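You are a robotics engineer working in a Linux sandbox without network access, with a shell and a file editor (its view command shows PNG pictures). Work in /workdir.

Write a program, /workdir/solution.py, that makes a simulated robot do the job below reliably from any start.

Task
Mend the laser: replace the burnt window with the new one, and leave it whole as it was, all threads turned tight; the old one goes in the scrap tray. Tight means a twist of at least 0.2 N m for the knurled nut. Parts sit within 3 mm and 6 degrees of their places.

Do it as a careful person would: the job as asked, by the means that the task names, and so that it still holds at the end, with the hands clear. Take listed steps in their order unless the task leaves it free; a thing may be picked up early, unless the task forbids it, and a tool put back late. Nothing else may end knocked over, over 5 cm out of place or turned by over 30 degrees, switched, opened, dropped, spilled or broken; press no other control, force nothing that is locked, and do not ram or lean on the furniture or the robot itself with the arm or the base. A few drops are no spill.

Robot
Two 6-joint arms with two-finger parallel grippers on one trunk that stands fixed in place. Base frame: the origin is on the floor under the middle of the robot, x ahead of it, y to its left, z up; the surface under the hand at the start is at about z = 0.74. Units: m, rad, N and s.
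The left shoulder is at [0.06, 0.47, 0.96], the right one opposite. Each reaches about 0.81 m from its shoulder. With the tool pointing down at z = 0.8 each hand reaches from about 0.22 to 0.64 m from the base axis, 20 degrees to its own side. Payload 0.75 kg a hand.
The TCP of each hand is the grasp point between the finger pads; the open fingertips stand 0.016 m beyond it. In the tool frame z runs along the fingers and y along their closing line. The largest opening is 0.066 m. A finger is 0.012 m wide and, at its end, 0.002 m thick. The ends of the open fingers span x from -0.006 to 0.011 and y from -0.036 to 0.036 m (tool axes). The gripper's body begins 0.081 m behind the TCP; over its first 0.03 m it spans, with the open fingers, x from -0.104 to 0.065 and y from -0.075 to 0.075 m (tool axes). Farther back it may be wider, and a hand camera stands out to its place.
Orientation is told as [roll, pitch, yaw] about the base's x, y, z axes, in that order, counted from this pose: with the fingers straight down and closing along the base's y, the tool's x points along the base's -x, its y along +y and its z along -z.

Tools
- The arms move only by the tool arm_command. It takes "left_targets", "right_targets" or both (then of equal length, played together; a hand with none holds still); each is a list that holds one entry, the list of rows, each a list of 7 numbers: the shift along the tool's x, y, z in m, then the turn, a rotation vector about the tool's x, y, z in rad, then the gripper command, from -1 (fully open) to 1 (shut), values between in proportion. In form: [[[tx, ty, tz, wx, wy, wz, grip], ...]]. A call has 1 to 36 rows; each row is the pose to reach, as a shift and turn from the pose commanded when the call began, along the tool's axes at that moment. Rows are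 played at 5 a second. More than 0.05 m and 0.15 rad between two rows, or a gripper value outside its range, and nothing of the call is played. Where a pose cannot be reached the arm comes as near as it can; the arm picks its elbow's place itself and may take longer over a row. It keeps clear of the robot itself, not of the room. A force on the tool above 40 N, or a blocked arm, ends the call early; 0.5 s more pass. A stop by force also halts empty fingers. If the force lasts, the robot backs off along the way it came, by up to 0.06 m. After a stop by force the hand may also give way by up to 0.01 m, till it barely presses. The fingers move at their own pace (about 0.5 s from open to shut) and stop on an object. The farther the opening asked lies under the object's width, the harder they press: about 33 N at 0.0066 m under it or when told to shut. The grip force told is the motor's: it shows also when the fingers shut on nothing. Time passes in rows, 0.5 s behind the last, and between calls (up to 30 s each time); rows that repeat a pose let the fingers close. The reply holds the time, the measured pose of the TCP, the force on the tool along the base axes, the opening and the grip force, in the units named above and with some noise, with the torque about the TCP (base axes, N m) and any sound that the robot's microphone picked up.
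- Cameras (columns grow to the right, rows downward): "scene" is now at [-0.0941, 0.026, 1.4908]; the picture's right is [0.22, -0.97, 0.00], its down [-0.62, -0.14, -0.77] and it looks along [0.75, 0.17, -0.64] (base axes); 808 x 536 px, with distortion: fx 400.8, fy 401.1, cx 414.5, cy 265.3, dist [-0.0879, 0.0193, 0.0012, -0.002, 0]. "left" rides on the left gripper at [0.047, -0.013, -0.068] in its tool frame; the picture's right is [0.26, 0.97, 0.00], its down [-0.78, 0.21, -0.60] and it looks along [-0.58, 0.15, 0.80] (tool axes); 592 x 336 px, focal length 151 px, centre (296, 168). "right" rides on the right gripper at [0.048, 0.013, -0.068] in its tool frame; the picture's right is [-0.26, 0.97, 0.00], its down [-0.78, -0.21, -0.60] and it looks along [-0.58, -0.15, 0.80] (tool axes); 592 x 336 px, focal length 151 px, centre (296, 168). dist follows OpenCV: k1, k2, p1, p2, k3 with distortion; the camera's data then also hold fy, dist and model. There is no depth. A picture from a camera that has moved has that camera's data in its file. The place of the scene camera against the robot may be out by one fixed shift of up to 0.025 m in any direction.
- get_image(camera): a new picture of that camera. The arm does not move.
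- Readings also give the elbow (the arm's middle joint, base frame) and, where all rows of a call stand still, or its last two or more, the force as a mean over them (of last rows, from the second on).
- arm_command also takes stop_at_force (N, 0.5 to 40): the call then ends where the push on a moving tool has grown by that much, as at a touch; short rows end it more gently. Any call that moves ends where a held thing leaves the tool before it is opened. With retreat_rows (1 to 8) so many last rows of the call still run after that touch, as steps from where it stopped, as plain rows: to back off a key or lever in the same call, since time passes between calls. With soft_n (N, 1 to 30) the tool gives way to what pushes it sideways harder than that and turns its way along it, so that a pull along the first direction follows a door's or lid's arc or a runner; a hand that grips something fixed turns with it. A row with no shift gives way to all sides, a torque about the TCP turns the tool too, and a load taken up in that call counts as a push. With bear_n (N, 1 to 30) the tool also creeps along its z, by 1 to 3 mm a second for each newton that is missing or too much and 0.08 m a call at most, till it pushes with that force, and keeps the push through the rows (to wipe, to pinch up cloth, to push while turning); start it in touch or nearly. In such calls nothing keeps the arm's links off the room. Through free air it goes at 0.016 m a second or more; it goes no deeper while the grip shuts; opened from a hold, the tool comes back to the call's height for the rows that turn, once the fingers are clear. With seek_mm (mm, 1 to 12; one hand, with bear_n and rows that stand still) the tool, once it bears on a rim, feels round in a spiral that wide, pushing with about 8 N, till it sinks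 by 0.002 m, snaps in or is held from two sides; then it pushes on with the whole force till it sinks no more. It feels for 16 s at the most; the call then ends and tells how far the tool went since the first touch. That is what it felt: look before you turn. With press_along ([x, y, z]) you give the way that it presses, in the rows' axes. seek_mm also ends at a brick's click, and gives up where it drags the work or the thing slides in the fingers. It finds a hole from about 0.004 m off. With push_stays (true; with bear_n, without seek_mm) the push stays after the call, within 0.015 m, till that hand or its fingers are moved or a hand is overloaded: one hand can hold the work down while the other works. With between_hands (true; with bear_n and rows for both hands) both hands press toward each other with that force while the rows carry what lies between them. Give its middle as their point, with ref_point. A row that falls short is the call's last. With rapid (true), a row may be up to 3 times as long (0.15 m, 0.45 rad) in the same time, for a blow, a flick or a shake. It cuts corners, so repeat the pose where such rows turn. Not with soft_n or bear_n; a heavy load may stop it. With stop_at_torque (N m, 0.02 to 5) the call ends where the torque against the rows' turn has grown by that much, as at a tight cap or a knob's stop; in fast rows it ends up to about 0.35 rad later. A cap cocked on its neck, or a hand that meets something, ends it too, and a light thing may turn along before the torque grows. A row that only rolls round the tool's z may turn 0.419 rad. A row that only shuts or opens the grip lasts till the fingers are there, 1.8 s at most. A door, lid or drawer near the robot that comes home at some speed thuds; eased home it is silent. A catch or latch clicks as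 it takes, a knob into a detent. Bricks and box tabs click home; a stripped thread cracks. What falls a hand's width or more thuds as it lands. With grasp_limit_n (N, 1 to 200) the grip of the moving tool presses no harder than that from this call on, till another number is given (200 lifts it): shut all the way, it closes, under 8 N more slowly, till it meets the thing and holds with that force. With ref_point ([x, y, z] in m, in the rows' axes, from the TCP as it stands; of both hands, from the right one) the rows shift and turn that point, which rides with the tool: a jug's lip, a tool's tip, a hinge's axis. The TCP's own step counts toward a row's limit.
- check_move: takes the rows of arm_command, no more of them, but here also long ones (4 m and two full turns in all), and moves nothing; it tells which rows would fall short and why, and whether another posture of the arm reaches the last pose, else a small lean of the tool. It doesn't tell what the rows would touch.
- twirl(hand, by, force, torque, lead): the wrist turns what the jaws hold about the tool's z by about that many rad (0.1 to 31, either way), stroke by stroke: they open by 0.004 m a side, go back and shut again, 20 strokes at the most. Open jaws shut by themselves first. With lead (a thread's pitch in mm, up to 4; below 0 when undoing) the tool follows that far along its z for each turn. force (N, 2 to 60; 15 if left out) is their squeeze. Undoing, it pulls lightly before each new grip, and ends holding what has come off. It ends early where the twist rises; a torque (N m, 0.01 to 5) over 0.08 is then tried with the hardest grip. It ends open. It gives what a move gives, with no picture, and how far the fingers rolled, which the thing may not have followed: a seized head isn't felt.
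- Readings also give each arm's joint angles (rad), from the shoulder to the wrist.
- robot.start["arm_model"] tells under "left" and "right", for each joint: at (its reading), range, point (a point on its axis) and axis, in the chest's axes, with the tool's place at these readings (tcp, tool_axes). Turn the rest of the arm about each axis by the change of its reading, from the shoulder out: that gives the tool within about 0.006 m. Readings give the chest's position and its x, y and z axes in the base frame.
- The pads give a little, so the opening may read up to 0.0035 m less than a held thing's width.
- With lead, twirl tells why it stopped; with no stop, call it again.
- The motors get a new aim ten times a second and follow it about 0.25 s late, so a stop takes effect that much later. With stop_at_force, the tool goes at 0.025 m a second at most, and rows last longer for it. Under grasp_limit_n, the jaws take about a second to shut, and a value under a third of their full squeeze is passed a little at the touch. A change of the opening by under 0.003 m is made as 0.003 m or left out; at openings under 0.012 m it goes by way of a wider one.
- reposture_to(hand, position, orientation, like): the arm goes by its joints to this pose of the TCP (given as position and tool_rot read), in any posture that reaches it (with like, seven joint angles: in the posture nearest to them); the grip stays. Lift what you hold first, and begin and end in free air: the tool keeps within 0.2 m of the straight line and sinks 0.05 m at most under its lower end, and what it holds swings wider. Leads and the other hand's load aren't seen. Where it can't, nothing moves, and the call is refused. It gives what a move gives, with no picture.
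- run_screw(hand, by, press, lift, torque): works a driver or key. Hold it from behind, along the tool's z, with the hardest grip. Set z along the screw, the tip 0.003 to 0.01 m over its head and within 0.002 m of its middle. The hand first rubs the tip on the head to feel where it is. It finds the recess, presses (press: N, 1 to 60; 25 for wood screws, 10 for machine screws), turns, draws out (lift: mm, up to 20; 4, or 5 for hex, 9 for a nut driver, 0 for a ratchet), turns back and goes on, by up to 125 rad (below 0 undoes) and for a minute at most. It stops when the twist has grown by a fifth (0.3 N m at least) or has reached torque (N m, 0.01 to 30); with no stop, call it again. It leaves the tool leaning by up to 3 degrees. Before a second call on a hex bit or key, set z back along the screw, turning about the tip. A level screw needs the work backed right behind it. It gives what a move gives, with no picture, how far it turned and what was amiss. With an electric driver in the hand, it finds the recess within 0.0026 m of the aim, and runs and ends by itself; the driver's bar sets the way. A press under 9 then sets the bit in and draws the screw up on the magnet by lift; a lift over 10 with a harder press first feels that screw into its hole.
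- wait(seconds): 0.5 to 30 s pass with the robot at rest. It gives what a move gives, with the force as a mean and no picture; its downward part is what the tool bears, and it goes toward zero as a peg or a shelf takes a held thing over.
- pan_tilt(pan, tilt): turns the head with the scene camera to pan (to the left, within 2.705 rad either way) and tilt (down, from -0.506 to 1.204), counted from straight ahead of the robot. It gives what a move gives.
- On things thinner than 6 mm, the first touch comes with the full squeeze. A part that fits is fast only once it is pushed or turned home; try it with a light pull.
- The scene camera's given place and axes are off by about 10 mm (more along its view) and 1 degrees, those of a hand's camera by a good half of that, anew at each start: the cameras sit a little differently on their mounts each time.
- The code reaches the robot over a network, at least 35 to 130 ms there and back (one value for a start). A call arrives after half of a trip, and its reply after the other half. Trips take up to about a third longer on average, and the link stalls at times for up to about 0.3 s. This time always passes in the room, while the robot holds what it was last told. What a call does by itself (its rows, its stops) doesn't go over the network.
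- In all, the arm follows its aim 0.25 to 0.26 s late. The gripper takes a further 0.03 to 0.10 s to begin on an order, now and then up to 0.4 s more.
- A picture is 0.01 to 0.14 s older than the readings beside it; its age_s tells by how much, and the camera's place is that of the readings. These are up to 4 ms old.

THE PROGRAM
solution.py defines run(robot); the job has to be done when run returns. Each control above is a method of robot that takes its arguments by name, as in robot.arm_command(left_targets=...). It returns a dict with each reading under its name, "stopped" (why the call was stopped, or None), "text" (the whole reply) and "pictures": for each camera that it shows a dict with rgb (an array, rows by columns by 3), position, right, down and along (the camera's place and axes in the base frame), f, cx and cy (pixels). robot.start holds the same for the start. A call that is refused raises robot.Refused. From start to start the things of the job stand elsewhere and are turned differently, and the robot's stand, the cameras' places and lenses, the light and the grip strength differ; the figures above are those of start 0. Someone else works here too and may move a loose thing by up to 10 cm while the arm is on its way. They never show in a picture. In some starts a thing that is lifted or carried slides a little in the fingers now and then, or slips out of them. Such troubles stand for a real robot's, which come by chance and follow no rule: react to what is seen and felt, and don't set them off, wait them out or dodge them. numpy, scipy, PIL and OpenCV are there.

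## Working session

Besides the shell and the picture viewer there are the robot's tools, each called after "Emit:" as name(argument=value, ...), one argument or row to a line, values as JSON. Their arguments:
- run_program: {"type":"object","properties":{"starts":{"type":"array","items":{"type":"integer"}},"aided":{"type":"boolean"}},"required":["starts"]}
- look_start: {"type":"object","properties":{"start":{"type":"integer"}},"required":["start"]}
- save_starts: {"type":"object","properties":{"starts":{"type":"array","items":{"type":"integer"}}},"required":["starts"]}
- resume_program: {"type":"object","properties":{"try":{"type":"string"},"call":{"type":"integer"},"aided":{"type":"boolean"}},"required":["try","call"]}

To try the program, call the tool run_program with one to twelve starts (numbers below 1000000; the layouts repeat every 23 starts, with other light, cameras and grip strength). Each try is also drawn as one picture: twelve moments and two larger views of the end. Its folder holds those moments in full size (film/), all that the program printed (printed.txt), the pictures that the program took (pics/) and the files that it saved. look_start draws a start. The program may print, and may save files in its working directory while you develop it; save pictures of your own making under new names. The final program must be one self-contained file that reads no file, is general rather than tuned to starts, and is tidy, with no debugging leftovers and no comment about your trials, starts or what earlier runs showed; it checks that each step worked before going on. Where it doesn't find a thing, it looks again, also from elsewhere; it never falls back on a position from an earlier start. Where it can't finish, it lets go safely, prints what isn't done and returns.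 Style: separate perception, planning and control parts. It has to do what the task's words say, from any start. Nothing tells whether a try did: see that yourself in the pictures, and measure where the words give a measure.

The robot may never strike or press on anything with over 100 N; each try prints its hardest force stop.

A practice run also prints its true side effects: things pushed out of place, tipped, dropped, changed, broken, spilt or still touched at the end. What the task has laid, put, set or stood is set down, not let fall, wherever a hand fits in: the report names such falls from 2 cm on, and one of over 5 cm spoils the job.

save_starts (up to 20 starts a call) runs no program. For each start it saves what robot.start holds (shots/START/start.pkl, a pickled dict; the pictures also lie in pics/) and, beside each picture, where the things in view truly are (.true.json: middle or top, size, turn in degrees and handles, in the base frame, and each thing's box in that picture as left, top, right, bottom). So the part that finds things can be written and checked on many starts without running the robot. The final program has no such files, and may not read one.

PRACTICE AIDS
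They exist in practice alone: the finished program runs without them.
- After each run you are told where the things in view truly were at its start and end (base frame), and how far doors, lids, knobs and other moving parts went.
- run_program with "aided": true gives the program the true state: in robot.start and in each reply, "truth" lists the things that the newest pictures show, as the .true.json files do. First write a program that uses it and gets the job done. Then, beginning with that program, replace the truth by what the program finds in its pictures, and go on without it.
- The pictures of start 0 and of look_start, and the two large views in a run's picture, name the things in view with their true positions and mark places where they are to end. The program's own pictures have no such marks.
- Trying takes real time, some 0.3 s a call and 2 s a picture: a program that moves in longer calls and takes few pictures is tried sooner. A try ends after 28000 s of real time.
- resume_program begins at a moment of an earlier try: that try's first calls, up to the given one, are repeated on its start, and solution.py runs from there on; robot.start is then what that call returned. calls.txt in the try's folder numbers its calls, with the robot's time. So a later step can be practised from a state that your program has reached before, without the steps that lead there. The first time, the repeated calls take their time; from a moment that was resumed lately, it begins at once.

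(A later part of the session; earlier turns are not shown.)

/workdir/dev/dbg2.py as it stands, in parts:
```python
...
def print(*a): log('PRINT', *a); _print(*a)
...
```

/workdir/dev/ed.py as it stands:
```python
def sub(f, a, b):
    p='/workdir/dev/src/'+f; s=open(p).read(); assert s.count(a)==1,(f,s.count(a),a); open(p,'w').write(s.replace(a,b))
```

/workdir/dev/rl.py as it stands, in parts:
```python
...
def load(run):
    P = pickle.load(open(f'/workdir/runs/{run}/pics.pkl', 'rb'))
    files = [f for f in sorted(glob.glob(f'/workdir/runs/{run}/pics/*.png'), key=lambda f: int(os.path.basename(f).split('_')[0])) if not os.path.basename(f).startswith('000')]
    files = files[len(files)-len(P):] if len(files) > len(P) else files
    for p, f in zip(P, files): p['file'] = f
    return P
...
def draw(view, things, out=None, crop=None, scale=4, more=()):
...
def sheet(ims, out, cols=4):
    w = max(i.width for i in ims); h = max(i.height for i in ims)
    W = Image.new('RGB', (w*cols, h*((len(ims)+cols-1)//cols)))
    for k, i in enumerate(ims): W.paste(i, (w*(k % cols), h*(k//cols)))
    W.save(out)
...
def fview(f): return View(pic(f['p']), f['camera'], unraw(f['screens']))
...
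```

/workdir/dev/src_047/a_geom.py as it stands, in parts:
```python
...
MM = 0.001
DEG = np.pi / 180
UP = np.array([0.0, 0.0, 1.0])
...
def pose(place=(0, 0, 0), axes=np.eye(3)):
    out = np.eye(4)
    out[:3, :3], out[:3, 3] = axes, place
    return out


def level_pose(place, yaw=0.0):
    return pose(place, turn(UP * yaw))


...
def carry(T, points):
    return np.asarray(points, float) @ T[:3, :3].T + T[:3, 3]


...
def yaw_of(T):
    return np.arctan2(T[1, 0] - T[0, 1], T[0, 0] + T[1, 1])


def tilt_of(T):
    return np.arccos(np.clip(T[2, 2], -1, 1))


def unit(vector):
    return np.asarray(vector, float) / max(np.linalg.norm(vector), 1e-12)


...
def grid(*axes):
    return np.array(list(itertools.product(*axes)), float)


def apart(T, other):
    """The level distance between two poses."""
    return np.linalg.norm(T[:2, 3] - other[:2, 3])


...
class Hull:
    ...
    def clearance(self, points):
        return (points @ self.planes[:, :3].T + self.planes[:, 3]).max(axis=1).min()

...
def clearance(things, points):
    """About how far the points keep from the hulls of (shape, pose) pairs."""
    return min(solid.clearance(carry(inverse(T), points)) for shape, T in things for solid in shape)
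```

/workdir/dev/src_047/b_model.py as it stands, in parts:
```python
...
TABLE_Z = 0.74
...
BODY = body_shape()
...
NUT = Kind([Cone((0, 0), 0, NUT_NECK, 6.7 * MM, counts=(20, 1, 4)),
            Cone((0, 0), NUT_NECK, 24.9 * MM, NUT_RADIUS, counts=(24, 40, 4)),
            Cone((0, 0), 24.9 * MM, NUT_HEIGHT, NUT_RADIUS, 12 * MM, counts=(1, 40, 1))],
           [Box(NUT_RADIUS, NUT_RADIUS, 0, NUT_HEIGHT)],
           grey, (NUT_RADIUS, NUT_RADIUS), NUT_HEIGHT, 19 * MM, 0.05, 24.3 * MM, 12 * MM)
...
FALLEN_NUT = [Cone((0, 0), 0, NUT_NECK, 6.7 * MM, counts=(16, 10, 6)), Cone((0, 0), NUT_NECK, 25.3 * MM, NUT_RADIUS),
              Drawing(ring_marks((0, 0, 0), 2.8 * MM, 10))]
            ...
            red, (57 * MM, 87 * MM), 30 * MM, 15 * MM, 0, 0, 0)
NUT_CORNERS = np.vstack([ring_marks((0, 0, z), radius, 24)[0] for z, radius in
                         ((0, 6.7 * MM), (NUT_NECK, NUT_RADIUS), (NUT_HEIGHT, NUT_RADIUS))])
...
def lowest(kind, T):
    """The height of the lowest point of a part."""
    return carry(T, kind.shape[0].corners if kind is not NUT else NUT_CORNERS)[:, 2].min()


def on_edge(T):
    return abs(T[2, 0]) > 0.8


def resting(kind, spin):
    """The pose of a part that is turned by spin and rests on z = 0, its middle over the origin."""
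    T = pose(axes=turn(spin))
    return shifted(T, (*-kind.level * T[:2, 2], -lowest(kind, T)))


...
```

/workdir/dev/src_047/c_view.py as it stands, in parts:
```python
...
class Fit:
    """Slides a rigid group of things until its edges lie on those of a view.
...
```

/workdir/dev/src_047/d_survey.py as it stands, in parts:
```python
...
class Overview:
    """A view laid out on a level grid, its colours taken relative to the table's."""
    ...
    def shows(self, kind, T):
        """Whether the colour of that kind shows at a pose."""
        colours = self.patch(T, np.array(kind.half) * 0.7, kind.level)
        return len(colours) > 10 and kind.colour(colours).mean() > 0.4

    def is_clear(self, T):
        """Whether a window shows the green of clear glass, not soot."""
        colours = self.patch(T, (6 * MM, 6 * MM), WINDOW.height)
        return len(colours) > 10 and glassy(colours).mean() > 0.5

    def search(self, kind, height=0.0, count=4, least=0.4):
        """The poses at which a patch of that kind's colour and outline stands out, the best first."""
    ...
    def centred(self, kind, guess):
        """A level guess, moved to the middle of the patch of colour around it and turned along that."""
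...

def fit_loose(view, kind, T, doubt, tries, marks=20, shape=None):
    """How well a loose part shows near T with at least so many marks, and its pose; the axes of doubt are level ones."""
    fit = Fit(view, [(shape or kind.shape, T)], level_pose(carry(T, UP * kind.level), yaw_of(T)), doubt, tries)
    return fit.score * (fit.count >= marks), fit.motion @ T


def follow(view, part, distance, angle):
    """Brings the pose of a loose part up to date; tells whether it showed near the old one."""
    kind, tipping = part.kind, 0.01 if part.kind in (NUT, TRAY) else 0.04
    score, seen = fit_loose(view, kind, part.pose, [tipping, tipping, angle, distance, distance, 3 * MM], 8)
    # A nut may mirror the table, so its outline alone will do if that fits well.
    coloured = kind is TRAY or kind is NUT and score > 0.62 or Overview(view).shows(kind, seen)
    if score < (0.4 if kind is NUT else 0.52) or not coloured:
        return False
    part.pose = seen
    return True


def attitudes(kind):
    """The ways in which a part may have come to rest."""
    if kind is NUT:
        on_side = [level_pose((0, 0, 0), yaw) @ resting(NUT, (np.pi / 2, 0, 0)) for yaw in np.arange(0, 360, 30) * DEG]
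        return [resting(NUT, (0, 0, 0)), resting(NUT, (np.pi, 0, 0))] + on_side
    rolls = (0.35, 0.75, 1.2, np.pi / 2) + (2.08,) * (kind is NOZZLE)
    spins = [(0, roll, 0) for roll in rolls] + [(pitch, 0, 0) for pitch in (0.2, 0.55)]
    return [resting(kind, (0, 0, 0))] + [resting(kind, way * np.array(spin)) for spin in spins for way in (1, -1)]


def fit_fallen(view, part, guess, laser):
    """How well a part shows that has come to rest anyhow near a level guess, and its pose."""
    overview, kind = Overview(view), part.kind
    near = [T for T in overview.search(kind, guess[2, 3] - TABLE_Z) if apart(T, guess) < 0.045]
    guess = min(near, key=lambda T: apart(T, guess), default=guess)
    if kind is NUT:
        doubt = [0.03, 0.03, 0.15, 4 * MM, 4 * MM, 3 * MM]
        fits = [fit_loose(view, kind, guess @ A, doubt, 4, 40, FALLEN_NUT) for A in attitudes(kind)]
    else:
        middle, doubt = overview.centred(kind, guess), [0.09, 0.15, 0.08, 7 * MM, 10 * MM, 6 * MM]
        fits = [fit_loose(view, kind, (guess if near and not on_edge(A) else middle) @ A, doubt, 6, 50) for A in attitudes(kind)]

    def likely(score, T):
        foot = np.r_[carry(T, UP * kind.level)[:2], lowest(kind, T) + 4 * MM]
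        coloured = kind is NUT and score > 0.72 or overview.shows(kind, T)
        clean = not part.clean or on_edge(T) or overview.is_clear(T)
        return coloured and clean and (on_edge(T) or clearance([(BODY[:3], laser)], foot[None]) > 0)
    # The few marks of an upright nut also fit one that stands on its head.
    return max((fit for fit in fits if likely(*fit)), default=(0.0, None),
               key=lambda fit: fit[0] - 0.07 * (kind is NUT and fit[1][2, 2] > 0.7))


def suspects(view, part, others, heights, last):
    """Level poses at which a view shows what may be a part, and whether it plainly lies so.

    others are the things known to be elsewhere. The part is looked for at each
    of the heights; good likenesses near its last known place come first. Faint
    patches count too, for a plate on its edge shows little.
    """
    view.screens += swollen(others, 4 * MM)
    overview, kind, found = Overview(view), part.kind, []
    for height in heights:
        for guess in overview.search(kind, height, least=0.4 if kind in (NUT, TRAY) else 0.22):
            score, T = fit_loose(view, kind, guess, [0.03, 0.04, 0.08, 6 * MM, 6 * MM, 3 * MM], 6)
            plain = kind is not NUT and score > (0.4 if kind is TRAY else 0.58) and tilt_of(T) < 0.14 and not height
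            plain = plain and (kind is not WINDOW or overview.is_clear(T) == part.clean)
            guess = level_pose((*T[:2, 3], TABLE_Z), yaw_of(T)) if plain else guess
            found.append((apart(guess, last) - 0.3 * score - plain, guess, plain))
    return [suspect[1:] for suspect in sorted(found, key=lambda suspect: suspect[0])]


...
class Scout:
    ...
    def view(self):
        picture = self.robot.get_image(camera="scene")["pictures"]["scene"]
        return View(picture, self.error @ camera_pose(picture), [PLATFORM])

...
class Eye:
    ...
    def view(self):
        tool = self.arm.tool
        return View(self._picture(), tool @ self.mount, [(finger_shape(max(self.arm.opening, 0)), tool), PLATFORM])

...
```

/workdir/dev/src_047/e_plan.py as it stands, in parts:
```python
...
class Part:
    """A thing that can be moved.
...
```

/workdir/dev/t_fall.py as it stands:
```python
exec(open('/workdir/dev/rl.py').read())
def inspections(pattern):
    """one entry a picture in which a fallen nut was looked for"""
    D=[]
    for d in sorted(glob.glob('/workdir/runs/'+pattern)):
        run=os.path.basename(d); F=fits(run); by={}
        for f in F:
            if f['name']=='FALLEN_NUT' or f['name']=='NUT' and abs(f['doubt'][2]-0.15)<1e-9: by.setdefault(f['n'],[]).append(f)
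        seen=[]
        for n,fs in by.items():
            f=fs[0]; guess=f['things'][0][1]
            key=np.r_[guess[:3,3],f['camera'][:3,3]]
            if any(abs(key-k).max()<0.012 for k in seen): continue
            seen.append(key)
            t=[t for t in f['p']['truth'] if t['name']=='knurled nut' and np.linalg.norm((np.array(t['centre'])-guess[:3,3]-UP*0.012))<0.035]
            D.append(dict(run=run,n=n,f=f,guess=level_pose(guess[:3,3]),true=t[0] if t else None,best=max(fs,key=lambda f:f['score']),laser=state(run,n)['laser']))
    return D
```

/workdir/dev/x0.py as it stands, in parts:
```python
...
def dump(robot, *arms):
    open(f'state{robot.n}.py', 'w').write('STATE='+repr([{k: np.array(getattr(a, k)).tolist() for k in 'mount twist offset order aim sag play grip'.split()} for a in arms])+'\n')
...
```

View /tmp/a.png

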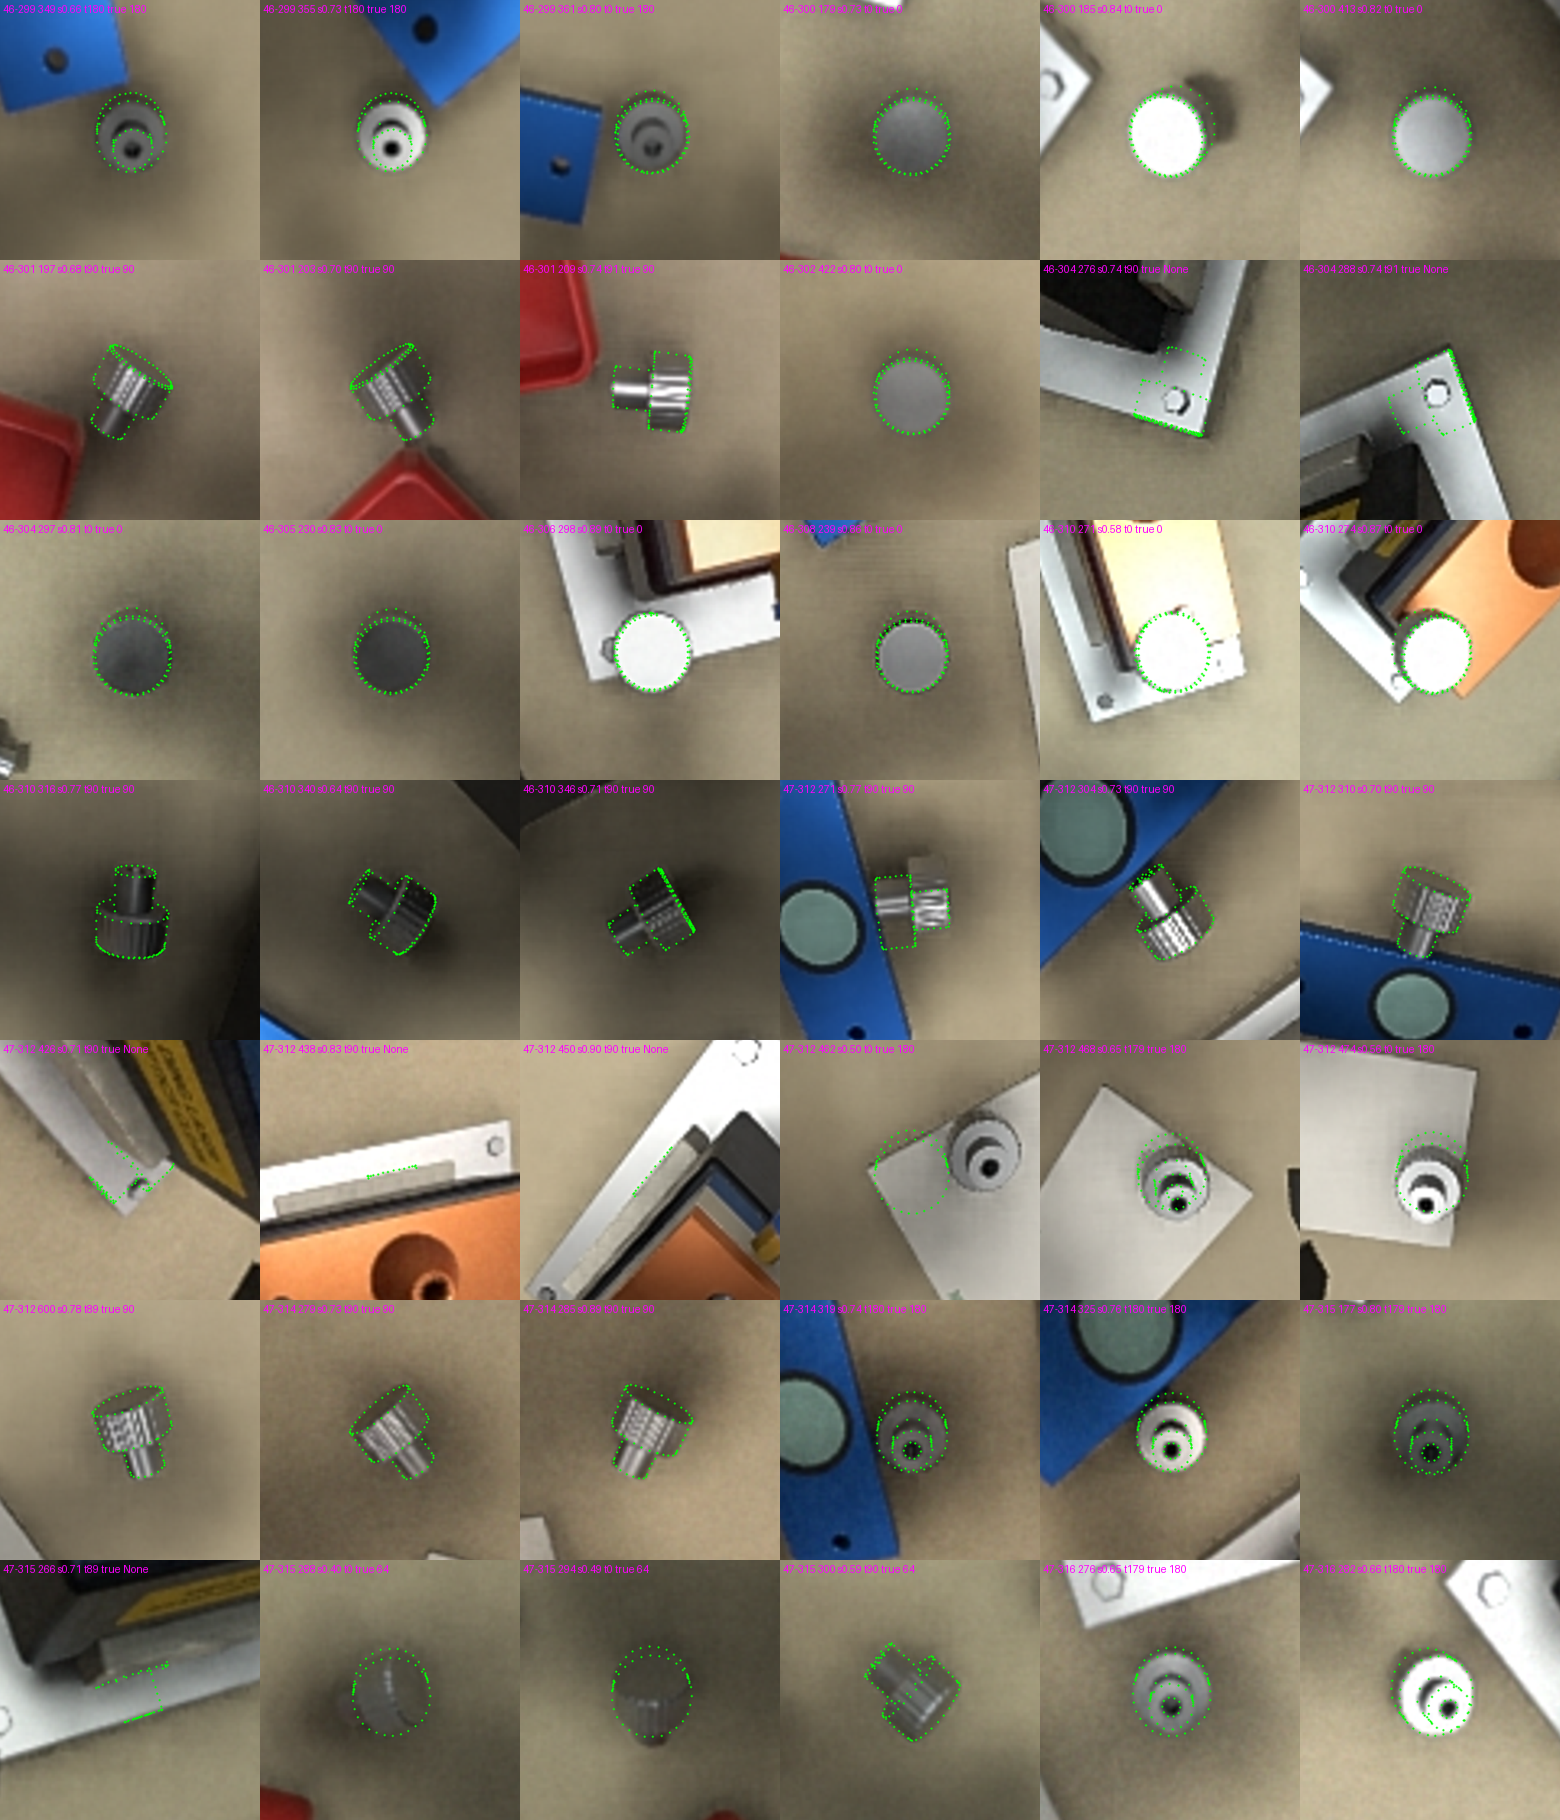

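```bash
cd /workdir; cat dev/ed.py; python3 - <<'E'
exec(open('/workdir/dev/ed.py').read())
S='/workdir/dev/src/'
# ---- model
sub(S+'b_model.py','''NUT_CORNERS = np.vstack(''','''# The tilt at which a nut rests on the rims of its neck and its head.
PROPPED = 1.13
NUT_CORNERS = np.vstack(''')
# ---- perception
sub(S+'d_survey.py','''def fit_loose(view, kind, T, doubt, tries, marks=20, shape=None):
    """How well a loose part shows near T with at least so many marks, and its pose; the axes of doubt are level ones."""
    fit = Fit(view, [(shape or kind.shape, T)], level_pose(carry(T, UP * kind.level), yaw_of(T)), doubt, tries)
    return fit.score * (fit.count >= marks), fit.motion @ T
''','''def fit_loose(view, kind, T, doubt, tries, marks=20):
    """How well a loose part shows near T with at least so many marks, and its pose; the axes of doubt are level ones."""
    shape = FALLEN_NUT if kind is NUT and tilt_of(T) > 0.5 else kind.shape
    fit = Fit(view, [(shape, T)], level_pose(carry(T, UP * kind.level), yaw_of(T)), doubt, tries)
    return fit.score * (fit.count >= marks), fit.motion @ T
''')
sub(S+'d_survey.py','''    score, seen = fit_loose(view, kind, part.pose, [tipping, tipping, angle, distance, distance, 3 * MM], 8)
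''','''    # In a flat line of sight, an error of the camera's pitch shows as one of height.
    height = max(3 * MM, distance * np.linalg.norm(unit(view.camera[:3, 3] - part.pose[:3, 3])[:2]))
    score, seen = fit_loose(view, kind, part.pose, [tipping, tipping, angle, distance, distance, height], 8)
''')
sub(S+'d_survey.py','''        on_side = [level_pose((0, 0, 0), yaw) @ resting(NUT, (np.pi / 2, 0, 0)) for yaw in np.arange(0, 360, 30) * DEG]
        return [resting(NUT, (0, 0, 0)), resting(NUT, (np.pi, 0, 0))] + on_side
''','''        lying = [level_pose((0, 0, 0), yaw) @ resting(NUT, (tilt, 0, 0))
                 for tilt, yaw in grid((PROPPED, np.pi / 2), np.arange(0, 360, 30) * DEG)]
        return [resting(NUT, (0, 0, 0)), resting(NUT, (np.pi, 0, 0))] + lying
''')
s=open(S+'d_survey.py').read()
a=s.index('def fit_fallen('); b=s.index('def suspects(')
s=s[:a]+'''def fit_fallen(view, part, guess, laser):
    """The likeliest poses of a part that has come to rest anyhow near a level guess, each after its score."""
    overview, kind = Overview(view), part.kind
    near = [T for T in overview.search(kind, guess[2, 3] - TABLE_Z) if apart(T, guess) < 0.045]
    guess = min(near, key=lambda T: apart(T, guess), default=guess)
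    if kind is NUT:
        fits = [fit_loose(view, kind, guess @ A, [0.03, 0.03, 0.15, 4 * MM, 4 * MM, 3 * MM], 4, 40) for A in attitudes(kind)]
    else:
        middle, doubt = overview.centred(kind, guess), [0.09, 0.15, 0.08, 7 * MM, 10 * MM, 6 * MM]
        fits = [fit_loose(view, kind, (guess if near and not on_edge(A) else middle) @ A, doubt, 6, 50) for A in attitudes(kind)]

    def likely(score, T):
        foot = np.r_[carry(T, UP * kind.level)[:2], lowest(kind, T) + 4 * MM]
        coloured = kind is NUT or overview.shows(kind, T)
        clean = not part.clean or on_edge(T) or overview.is_clear(T)
        return score > 0.5 and coloured and clean and (on_edge(T) or clearance([(BODY[:3], laser)], foot[None]) > 0)
    return sorted((fit for fit in fits if likely(*fit)), key=lambda fit: -fit[0])[:5]


def agreement(views, T):
    """How well a nut at about T shows in all of several views, each of which may be a little off."""
    pivot, doubt = level_pose(carry(T, UP * NUT.level)), [0.02, 0.02, 0.05, 4 * MM, 4 * MM, 2 * MM]
    fits = [Fit(view, [(FALLEN_NUT, T)], pivot, doubt) for view in views]
    # The few marks of an upright nut also fit one that stands on its head.
    return np.mean([fit.score if fit.count >= 30 else 0.45 for fit in fits]) - 0.07 * (tilt_of(T) < 0.5)


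'''+s[b:]
open(S+'d_survey.py','w').write(s)
E
cat > /tmp/a.py <<'E'
import sys
exec(open('/workdir/dev/t_fall.py').read())
D=pickle.load(open('/tmp/N.pkl','rb')); G=[]
for d in D:
    if G and G[-1][0]['run']==d['run'] and len(G[-1])<3 and d['n']-G[-1][-1]['n']<16 and apart(d['guess'],G[-1][0]['guess'])<0.05 and abs(d['guess'][2,3]-G[-1][0]['guess'][2,3])<0.02: G[-1].append(d)
    else: G.append([d])
nut=Part('nut',NUT); out=[]
for g in G[int(sys.argv[1])::2]:
    views=[fview(d['f']) for d in g]
    for v,d in zip(views,g): v.screens=[s for s in v.screens if s[0]]
    H=[(s,T) for v,d in zip(views,g) for s,T in fit_fallen(v,nut,d['guess'],d['laser'])]
    R=sorted(((agreement(views,T),s,T) for s,T in H),key=lambda r:-r[0]); t=next((d['true'] for d in g if d['true']),None)
    out.append((g,R))
    print(g[0]['run'][1:3],g[0]['run'][-3:],g[0]['n'],len(g),'TRUE',t and (t['tilt'],t['yaw']),'|',' '.join(f"{a:.2f}({s:.2f} t{tilt_of(T)/DEG:.0f} y{np.degrees(np.arctan2(T[1,2],T[0,2]))*(0.5<tilt_of(T)<2):.0f})" for a,s,T in R[:6]),flush=True)
pickle.dump(out,open(f'/tmp/R{sys.argv[1]}.pkl','wb'))
E
export OMP_NUM_THREADS=1 OPENBLAS_NUM_THREADS=1; (time python3 /tmp/a.py 0 > /tmp/o1) 2>&1 | grep real & python3 /tmp/a.py 1 > /tmp/o2; wait; cat /tmp/o1 /tmp/o2 | sort
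```

```text
def sub(f, a, b):
    p='/workdir/dev/src/'+f; s=open(p).read(); assert s.count(a)==1,(f,s.count(a),a); open(p,'w').write(s.replace(a,b))
real	0m1.978sTraceback (most recent call last):
  File "<stdin>", line 4, in <module>
  File "<string>", line 2, in sub
FileNotFoundError: [Errno 2] No such file or directory: '/workdir/dev/src//workdir/dev/src/b_model.py'
Traceback (most recent call last):
  File "/tmp/a.py", line 11, in <module>
    H=[(s,T) for v,d in zip(views,g) for s,T in fit_fallen(v,nut,d['guess'],d['laser'])]
                                         ^^^
TypeError: cannot unpack non-iterable float object
```

```bash
cd /workdir; python3 - <<'E'
exec(open('/workdir/dev/ed.py').read())
S='/workdir/dev/src/'
sub('b_model.py','''NUT_CORNERS = np.vstack(''','''# The tilt at which a nut rests on the rims of its neck and its head.
PROPPED = 1.13
NUT_CORNERS = np.vstack(''')
sub('d_survey.py','''def fit_loose(view, kind, T, doubt, tries, marks=20, shape=None):
    """How well a loose part shows near T with at least so many marks, and its pose; the axes of doubt are level ones."""
    fit = Fit(view, [(shape or kind.shape, T)], level_pose(carry(T, UP * kind.level), yaw_of(T)), doubt, tries)
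    return fit.score * (fit.count >= marks), fit.motion @ T
''','''def fit_loose(view, kind, T, doubt, tries, marks=20):
    """How well a loose part shows near T with at least so many marks, and its pose; the axes of doubt are level ones."""
    shape = FALLEN_NUT if kind is NUT and tilt_of(T) > 0.5 else kind.shape
    fit = Fit(view, [(shape, T)], level_pose(carry(T, UP * kind.level), yaw_of(T)), doubt, tries)
    return fit.score * (fit.count >= marks), fit.motion @ T
''')
sub('d_survey.py','''    score, seen = fit_loose(view, kind, part.pose, [tipping, tipping, angle, distance, distance, 3 * MM], 8)
''','''    # In a flat line of sight, an error of the camera's pitch shows as one of height.
    height = max(3 * MM, distance * np.linalg.norm(unit(view.camera[:3, 3] - part.pose[:3, 3])[:2]))
    score, seen = fit_loose(view, kind, part.pose, [tipping, tipping, angle, distance, distance, height], 8)
''')
sub('d_survey.py','''        on_side = [level_pose((0, 0, 0), yaw) @ resting(NUT, (np.pi / 2, 0, 0)) for yaw in np.arange(0, 360, 30) * DEG]
        return [resting(NUT, (0, 0, 0)), resting(NUT, (np.pi, 0, 0))] + on_side
''','''        lying = [level_pose((0, 0, 0), yaw) @ resting(NUT, (tilt, 0, 0))
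                 for tilt, yaw in grid((PROPPED, np.pi / 2), np.arange(0, 360, 30) * DEG)]
        return [resting(NUT, (0, 0, 0)), resting(NUT, (np.pi, 0, 0))] + lying
''')
s=open(S+'d_survey.py').read()
a=s.index('def fit_fallen('); b=s.index('def suspects(')
s=s[:a]+'''def fit_fallen(view, part, guess, laser):
    """The likeliest poses of a part that has come to rest anyhow near a level guess, each after its score."""
    overview, kind = Overview(view), part.kind
    near = [T for T in overview.search(kind, guess[2, 3] - TABLE_Z) if apart(T, guess) < 0.045]
    guess = min(near, key=lambda T: apart(T, guess), default=guess)
    if kind is NUT:
        fits = [fit_loose(view, kind, guess @ A, [0.03, 0.03, 0.15, 4 * MM, 4 * MM, 3 * MM], 4, 40) for A in attitudes(kind)]
    else:
        middle, doubt = overview.centred(kind, guess), [0.09, 0.15, 0.08, 7 * MM, 10 * MM, 6 * MM]
        fits = [fit_loose(view, kind, (guess if near and not on_edge(A) else middle) @ A, doubt, 6, 50) for A in attitudes(kind)]

    def likely(score, T):
        foot = np.r_[carry(T, UP * kind.level)[:2], lowest(kind, T) + 4 * MM]
        coloured = kind is NUT or overview.shows(kind, T)
        clean = not part.clean or on_edge(T) or overview.is_clear(T)
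        return score > 0.5 and coloured and clean and (on_edge(T) or clearance([(BODY[:3], laser)], foot[None]) > 0)
    return sorted((fit for fit in fits if likely(*fit)), key=lambda fit: -fit[0])[:5]


def agreement(views, T):
    """How well a nut at about T shows in all of several views, each of which may be a little off."""
    pivot, doubt = level_pose(carry(T, UP * NUT.level)), [0.02, 0.02, 0.05, 4 * MM, 4 * MM, 2 * MM]
    fits = [Fit(view, [(FALLEN_NUT, T)], pivot, doubt) for view in views]
    # The few marks of an upright nut also fit one that stands on its head.
    return np.mean([fit.score if fit.count >= 30 else 0.45 for fit in fits]) - 0.07 * (tilt_of(T) < 0.5)


'''+s[b:]
open(S+'d_survey.py','w').write(s)
E
export OMP_NUM_THREADS=1 OPENBLAS_NUM_THREADS=1; (time python3 /tmp/a.py 0 > /tmp/o1) 2>&1 | grep real & python3 /tmp/a.py 1 > /tmp/o2; wait; cat /tmp/o1 /tmp/o2 | sort
```

```text
real	1m39.192s
46 299 349 3 TRUE (180, -91.0) | 0.73(0.75 t180 y-0) 0.73(0.77 t180 y-0) 0.73(0.68 t180 y0) 0.61(0.68 t0 y-0) 0.59(0.62 t0 y-0) 0.58(0.80 t0 y-0)
46 299 795 3 TRUE None | 
46 300 179 2 TRUE (0, 103.0) | 0.66(0.73 t0 y-0) 0.62(0.84 t0 y-0) 0.44(0.58 t64 y176) 0.42(0.54 t64 y158)
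46 300 413 1 TRUE (0, 103.0) | 0.63(0.82 t0 y-0) 0.58(0.57 t65 y-176) 0.57(0.56 t65 y-96) 0.57(0.55 t65 y-150) 0.54(0.53 t65 y-121)
46 301 173 3 TRUE None | 
46 301 197 3 TRUE (90, 165.0) | 0.72(0.77 t91 y-108) 0.72(0.72 t90 y-106) 0.72(0.73 t90 y-107) 0.72(0.64 t90 y-109) 0.71(0.73 t90 y-105) 0.49(0.61 t90 y76)
46 302 422 1 TRUE (0, -167.0) | 0.61(0.80 t0 y-0)
46 303 175 3 TRUE None | 0.48(0.51 t91 y93) 0.40(0.53 t64 y-88)
46 304 276 3 TRUE None | 0.53(0.55 t90 y93) 0.51(0.56 t90 y97) 0.45(0.56 t90 y-88)
46 304 297 1 TRUE (0, 90.0) | 0.75(0.80 t0 y-0) 0.60(0.59 t65 y-87) 0.56(0.57 t65 y-54) 0.54(0.54 t64 y-31) 0.53(0.52 t64 y-123)
46 305 230 1 TRUE (0, 97.0) | 0.73(0.83 t0 y0) 0.59(0.59 t65 y-91) 0.55(0.54 t65 y-55) 0.55(0.54 t65 y-29) 0.55(0.54 t65 y-123)
46 306 298 1 TRUE (0, 56.0) | 0.60(0.59 t64 y176) 0.60(0.60 t65 y88) 0.57(0.56 t64 y-150) 0.57(0.56 t65 y142) 0.56(0.56 t64 y34)
46 308 239 1 TRUE (0, -131.0) | 0.76(0.86 t0 y0) 0.61(0.61 t65 y89) 0.60(0.59 t65 y60) 0.60(0.61 t65 y112) 0.58(0.57 t65 y30)
46 310 271 2 TRUE (0, 54.0) | 0.68(0.87 t0 y-0) 0.67(0.58 t0 y0) 0.59(0.61 t90 y-90) 0.52(0.62 t64 y-151) 0.50(0.60 t90 y-163) 0.46(0.63 t64 y-175)
46 310 316 1 TRUE (90, -173.0) | 0.70(0.69 t90 y101) 0.69(0.68 t90 y96) 0.56(0.56 t90 y-86) 0.56(0.56 t65 y91) 0.56(0.55 t65 y-172)
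46 310 340 2 TRUE (90, -173.0) | 0.66(0.66 t90 y102) 0.65(0.60 t90 y103) 0.65(0.66 t90 y97) 0.64(0.62 t90 y96) 0.54(0.59 t90 y-78) 0.53(0.53 t66 y94)
47 312 271 1 TRUE (90, 83.0) | 0.77(0.77 t90 y170) 0.76(0.75 t90 y174) 0.62(0.59 t90 y-177) 0.59(0.62 t90 y-7) 0.58(0.56 t65 y166)
47 312 304 2 TRUE (90, 83.0) | 0.72(0.70 t90 y-8) 0.71(0.73 t90 y-9) 0.70(0.70 t90 y-13) 0.70(0.67 t90 y-13) 0.59(0.64 t179 y-0) 0.59(0.64 t90 y172)
47 312 414 3 TRUE None | 
47 312 438 3 TRUE None | 
47 312 462 3 TRUE (180, 24.0) | 0.81(0.65 t179 y-0) 0.63(0.52 t65 y146) 0.63(0.59 t65 y148) 0.58(0.59 t65 y-178) 0.55(0.52 t90 y-154)
47 312 600 1 TRUE (90, 2.0) | 0.79(0.78 t89 y92) 0.76(0.70 t89 y87) 0.75(0.72 t89 y96) 0.63(0.63 t65 y90) 0.54(0.53 t180 y-0)
47 314 279 2 TRUE (90, 22.0) | 0.81(0.87 t90 y111) 0.81(0.73 t90 y109) 0.79(0.69 t90 y113) 0.79(0.89 t90 y113) 0.78(0.80 t89 y116) 0.76(0.61 t90 y118)
47 314 319 2 TRUE (180, 46.0) | 0.76(0.74 t180 y-0) 0.76(0.76 t180 y0) 0.62(0.63 t65 y90) 0.60(0.58 t65 y120) 0.59(0.57 t65 y120) 0.57(0.60 t64 y28)
47 315 177 1 TRUE (180, -151.0) | 0.80(0.80 t179 y-0) 0.62(0.65 t0 y0) 0.57(0.54 t65 y-94) 0.53(0.53 t65 y-60) 0.52(0.51 t65 y-36)
47 315 260 3 TRUE None | 
47 315 288 3 TRUE (64, 75.0) | 0.64(0.76 t64 y-134) 0.64(0.76 t64 y-138) 0.64(0.61 t65 y-133) 0.63(0.65 t64 y-139) 0.62(0.50 t65 y-131) 0.40(0.57 t90 y-141)
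47 315 306 3 TRUE None | 
47 315 346 1 TRUE None | 
47 316 276 3 TRUE (180, -122.0) | 0.69(0.65 t179 y-0) 0.68(0.70 t180 y0) 0.66(0.66 t180 y-0) 0.58(0.51 t0 y-0) 0.54(0.68 t0 y-0) 0.51(0.73 t0 y0)
47 317 170 3 TRUE (180, -74.0) | 0.70(0.67 t179 y-0) 0.69(0.68 t180 y-0) 0.68(0.71 t180 y0) 0.62(0.68 t1 y-0) 0.62(0.73 t0 y0) 0.61(0.73 t0 y-0)
47 317 222 3 TRUE (90, -163.0) | 0.57(0.61 t90 y110) 0.57(0.61 t89 y112) 0.56(0.60 t90 y106) 0.56(0.62 t90 y104) 0.50(0.52 t91 y-67) 0.50(0.53 t90 y-68)
47 318 176 3 TRUE (0, 104.0) | 0.63(0.74 t0 y-0) 0.61(0.71 t0 y0) 0.59(0.82 t0 y0) 0.46(0.52 t65 y179) 0.46(0.51 t180 y0) 0.45(0.59 t65 y-178)
47 319 224 2 TRUE (0, 56.0) | 0.70(0.74 t0 y-0) 0.69(0.75 t1 y-0) 0.64(0.65 t65 y-125) 0.63(0.62 t64 y-120) 0.59(0.53 t65 y-142) 0.56(0.61 t64 y-65)
47 319 239 3 TRUE (0, 98.0) | 0.61(0.77 t0 y-0) 0.60(0.80 t0 y0) 0.59(0.74 t0 y0) 0.46(0.53 t65 y-96) 0.45(0.51 t65 y-177) 0.42(0.51 t65 y120)
47 319 284 1 TRUE (0, 113.0) | 0.67(0.75 t0 y-0) 0.55(0.54 t65 y-31) 0.53(0.52 t65 y-90)
47 320 262 1 TRUE (90, -167.0) | 0.82(0.81 t90 y102) 0.82(0.79 t90 y105) 0.62(0.61 t65 y-155) 0.59(0.59 t90 y-71) 0.59(0.58 t90 y-87)
47 320 316 1 TRUE (90, -180.0) | 0.85(0.84 t90 y91) 0.84(0.79 t90 y88) 0.84(0.81 t90 y94) 0.68(0.68 t65 y89) 0.67(0.71 t0 y0)
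47 321 179 3 TRUE None | 0.53(0.66 t91 y-94) 0.44(0.59 t89 y88) 0.44(0.53 t91 y-90) 0.39(0.58 t89 y1) 0.35(0.64 t90 y-180) 0.35(0.60 t90 y178)
47 321 221 3 TRUE (64, 32.0) | 
47 321 244 3 TRUE None | 
47 322 278 2 TRUE None | 0.67(0.61 t90 y-93) 0.67(0.56 t90 y-89) 0.67(0.74 t90 y-89) 0.64(0.55 t90 y-93) 0.64(0.60 t90 y-96) 0.63(0.67 t90 y94)
47 322 289 3 TRUE (0, 102.0) | 0.64(0.75 t0 y-0) 0.63(0.67 t0 y0) 0.61(0.83 t0 y-0) 0.43(0.53 t65 y-94) 0.43(0.50 t179 y-0) 0.39(0.53 t64 y0)
47 322 338 3 TRUE None | 
47 322 356 3 TRUE None | 
47 322 436 2 TRUE None | 
47 322 593 3 TRUE None | 
```

```bash
cd /workdir; cat > /tmp/b.py <<'E'
exec(open('/workdir/dev/t_fall.py').read())
R=pickle.load(open('/tmp/R0.pkl','rb'))+pickle.load(open('/tmp/R1.pkl','rb')); ims=[]
for g,r in R:
    if (g[0]['run'][-3:],g[0]['n']) in (('322',278),('321',221),('317',222),('321',179)):
        for d in g:
            v=fview(d['f']); T=r[0][2] if r else level_pose(np.array(d['true']['centre'])-UP*0.012)
            if not r: v.screens=[]
            ims.append(draw(v,[(FALLEN_NUT,T)],crop='auto'))
sheet(ims,'/tmp/a.png',4)
E
python3 /tmp/b.py
```

```text
(no output)
```

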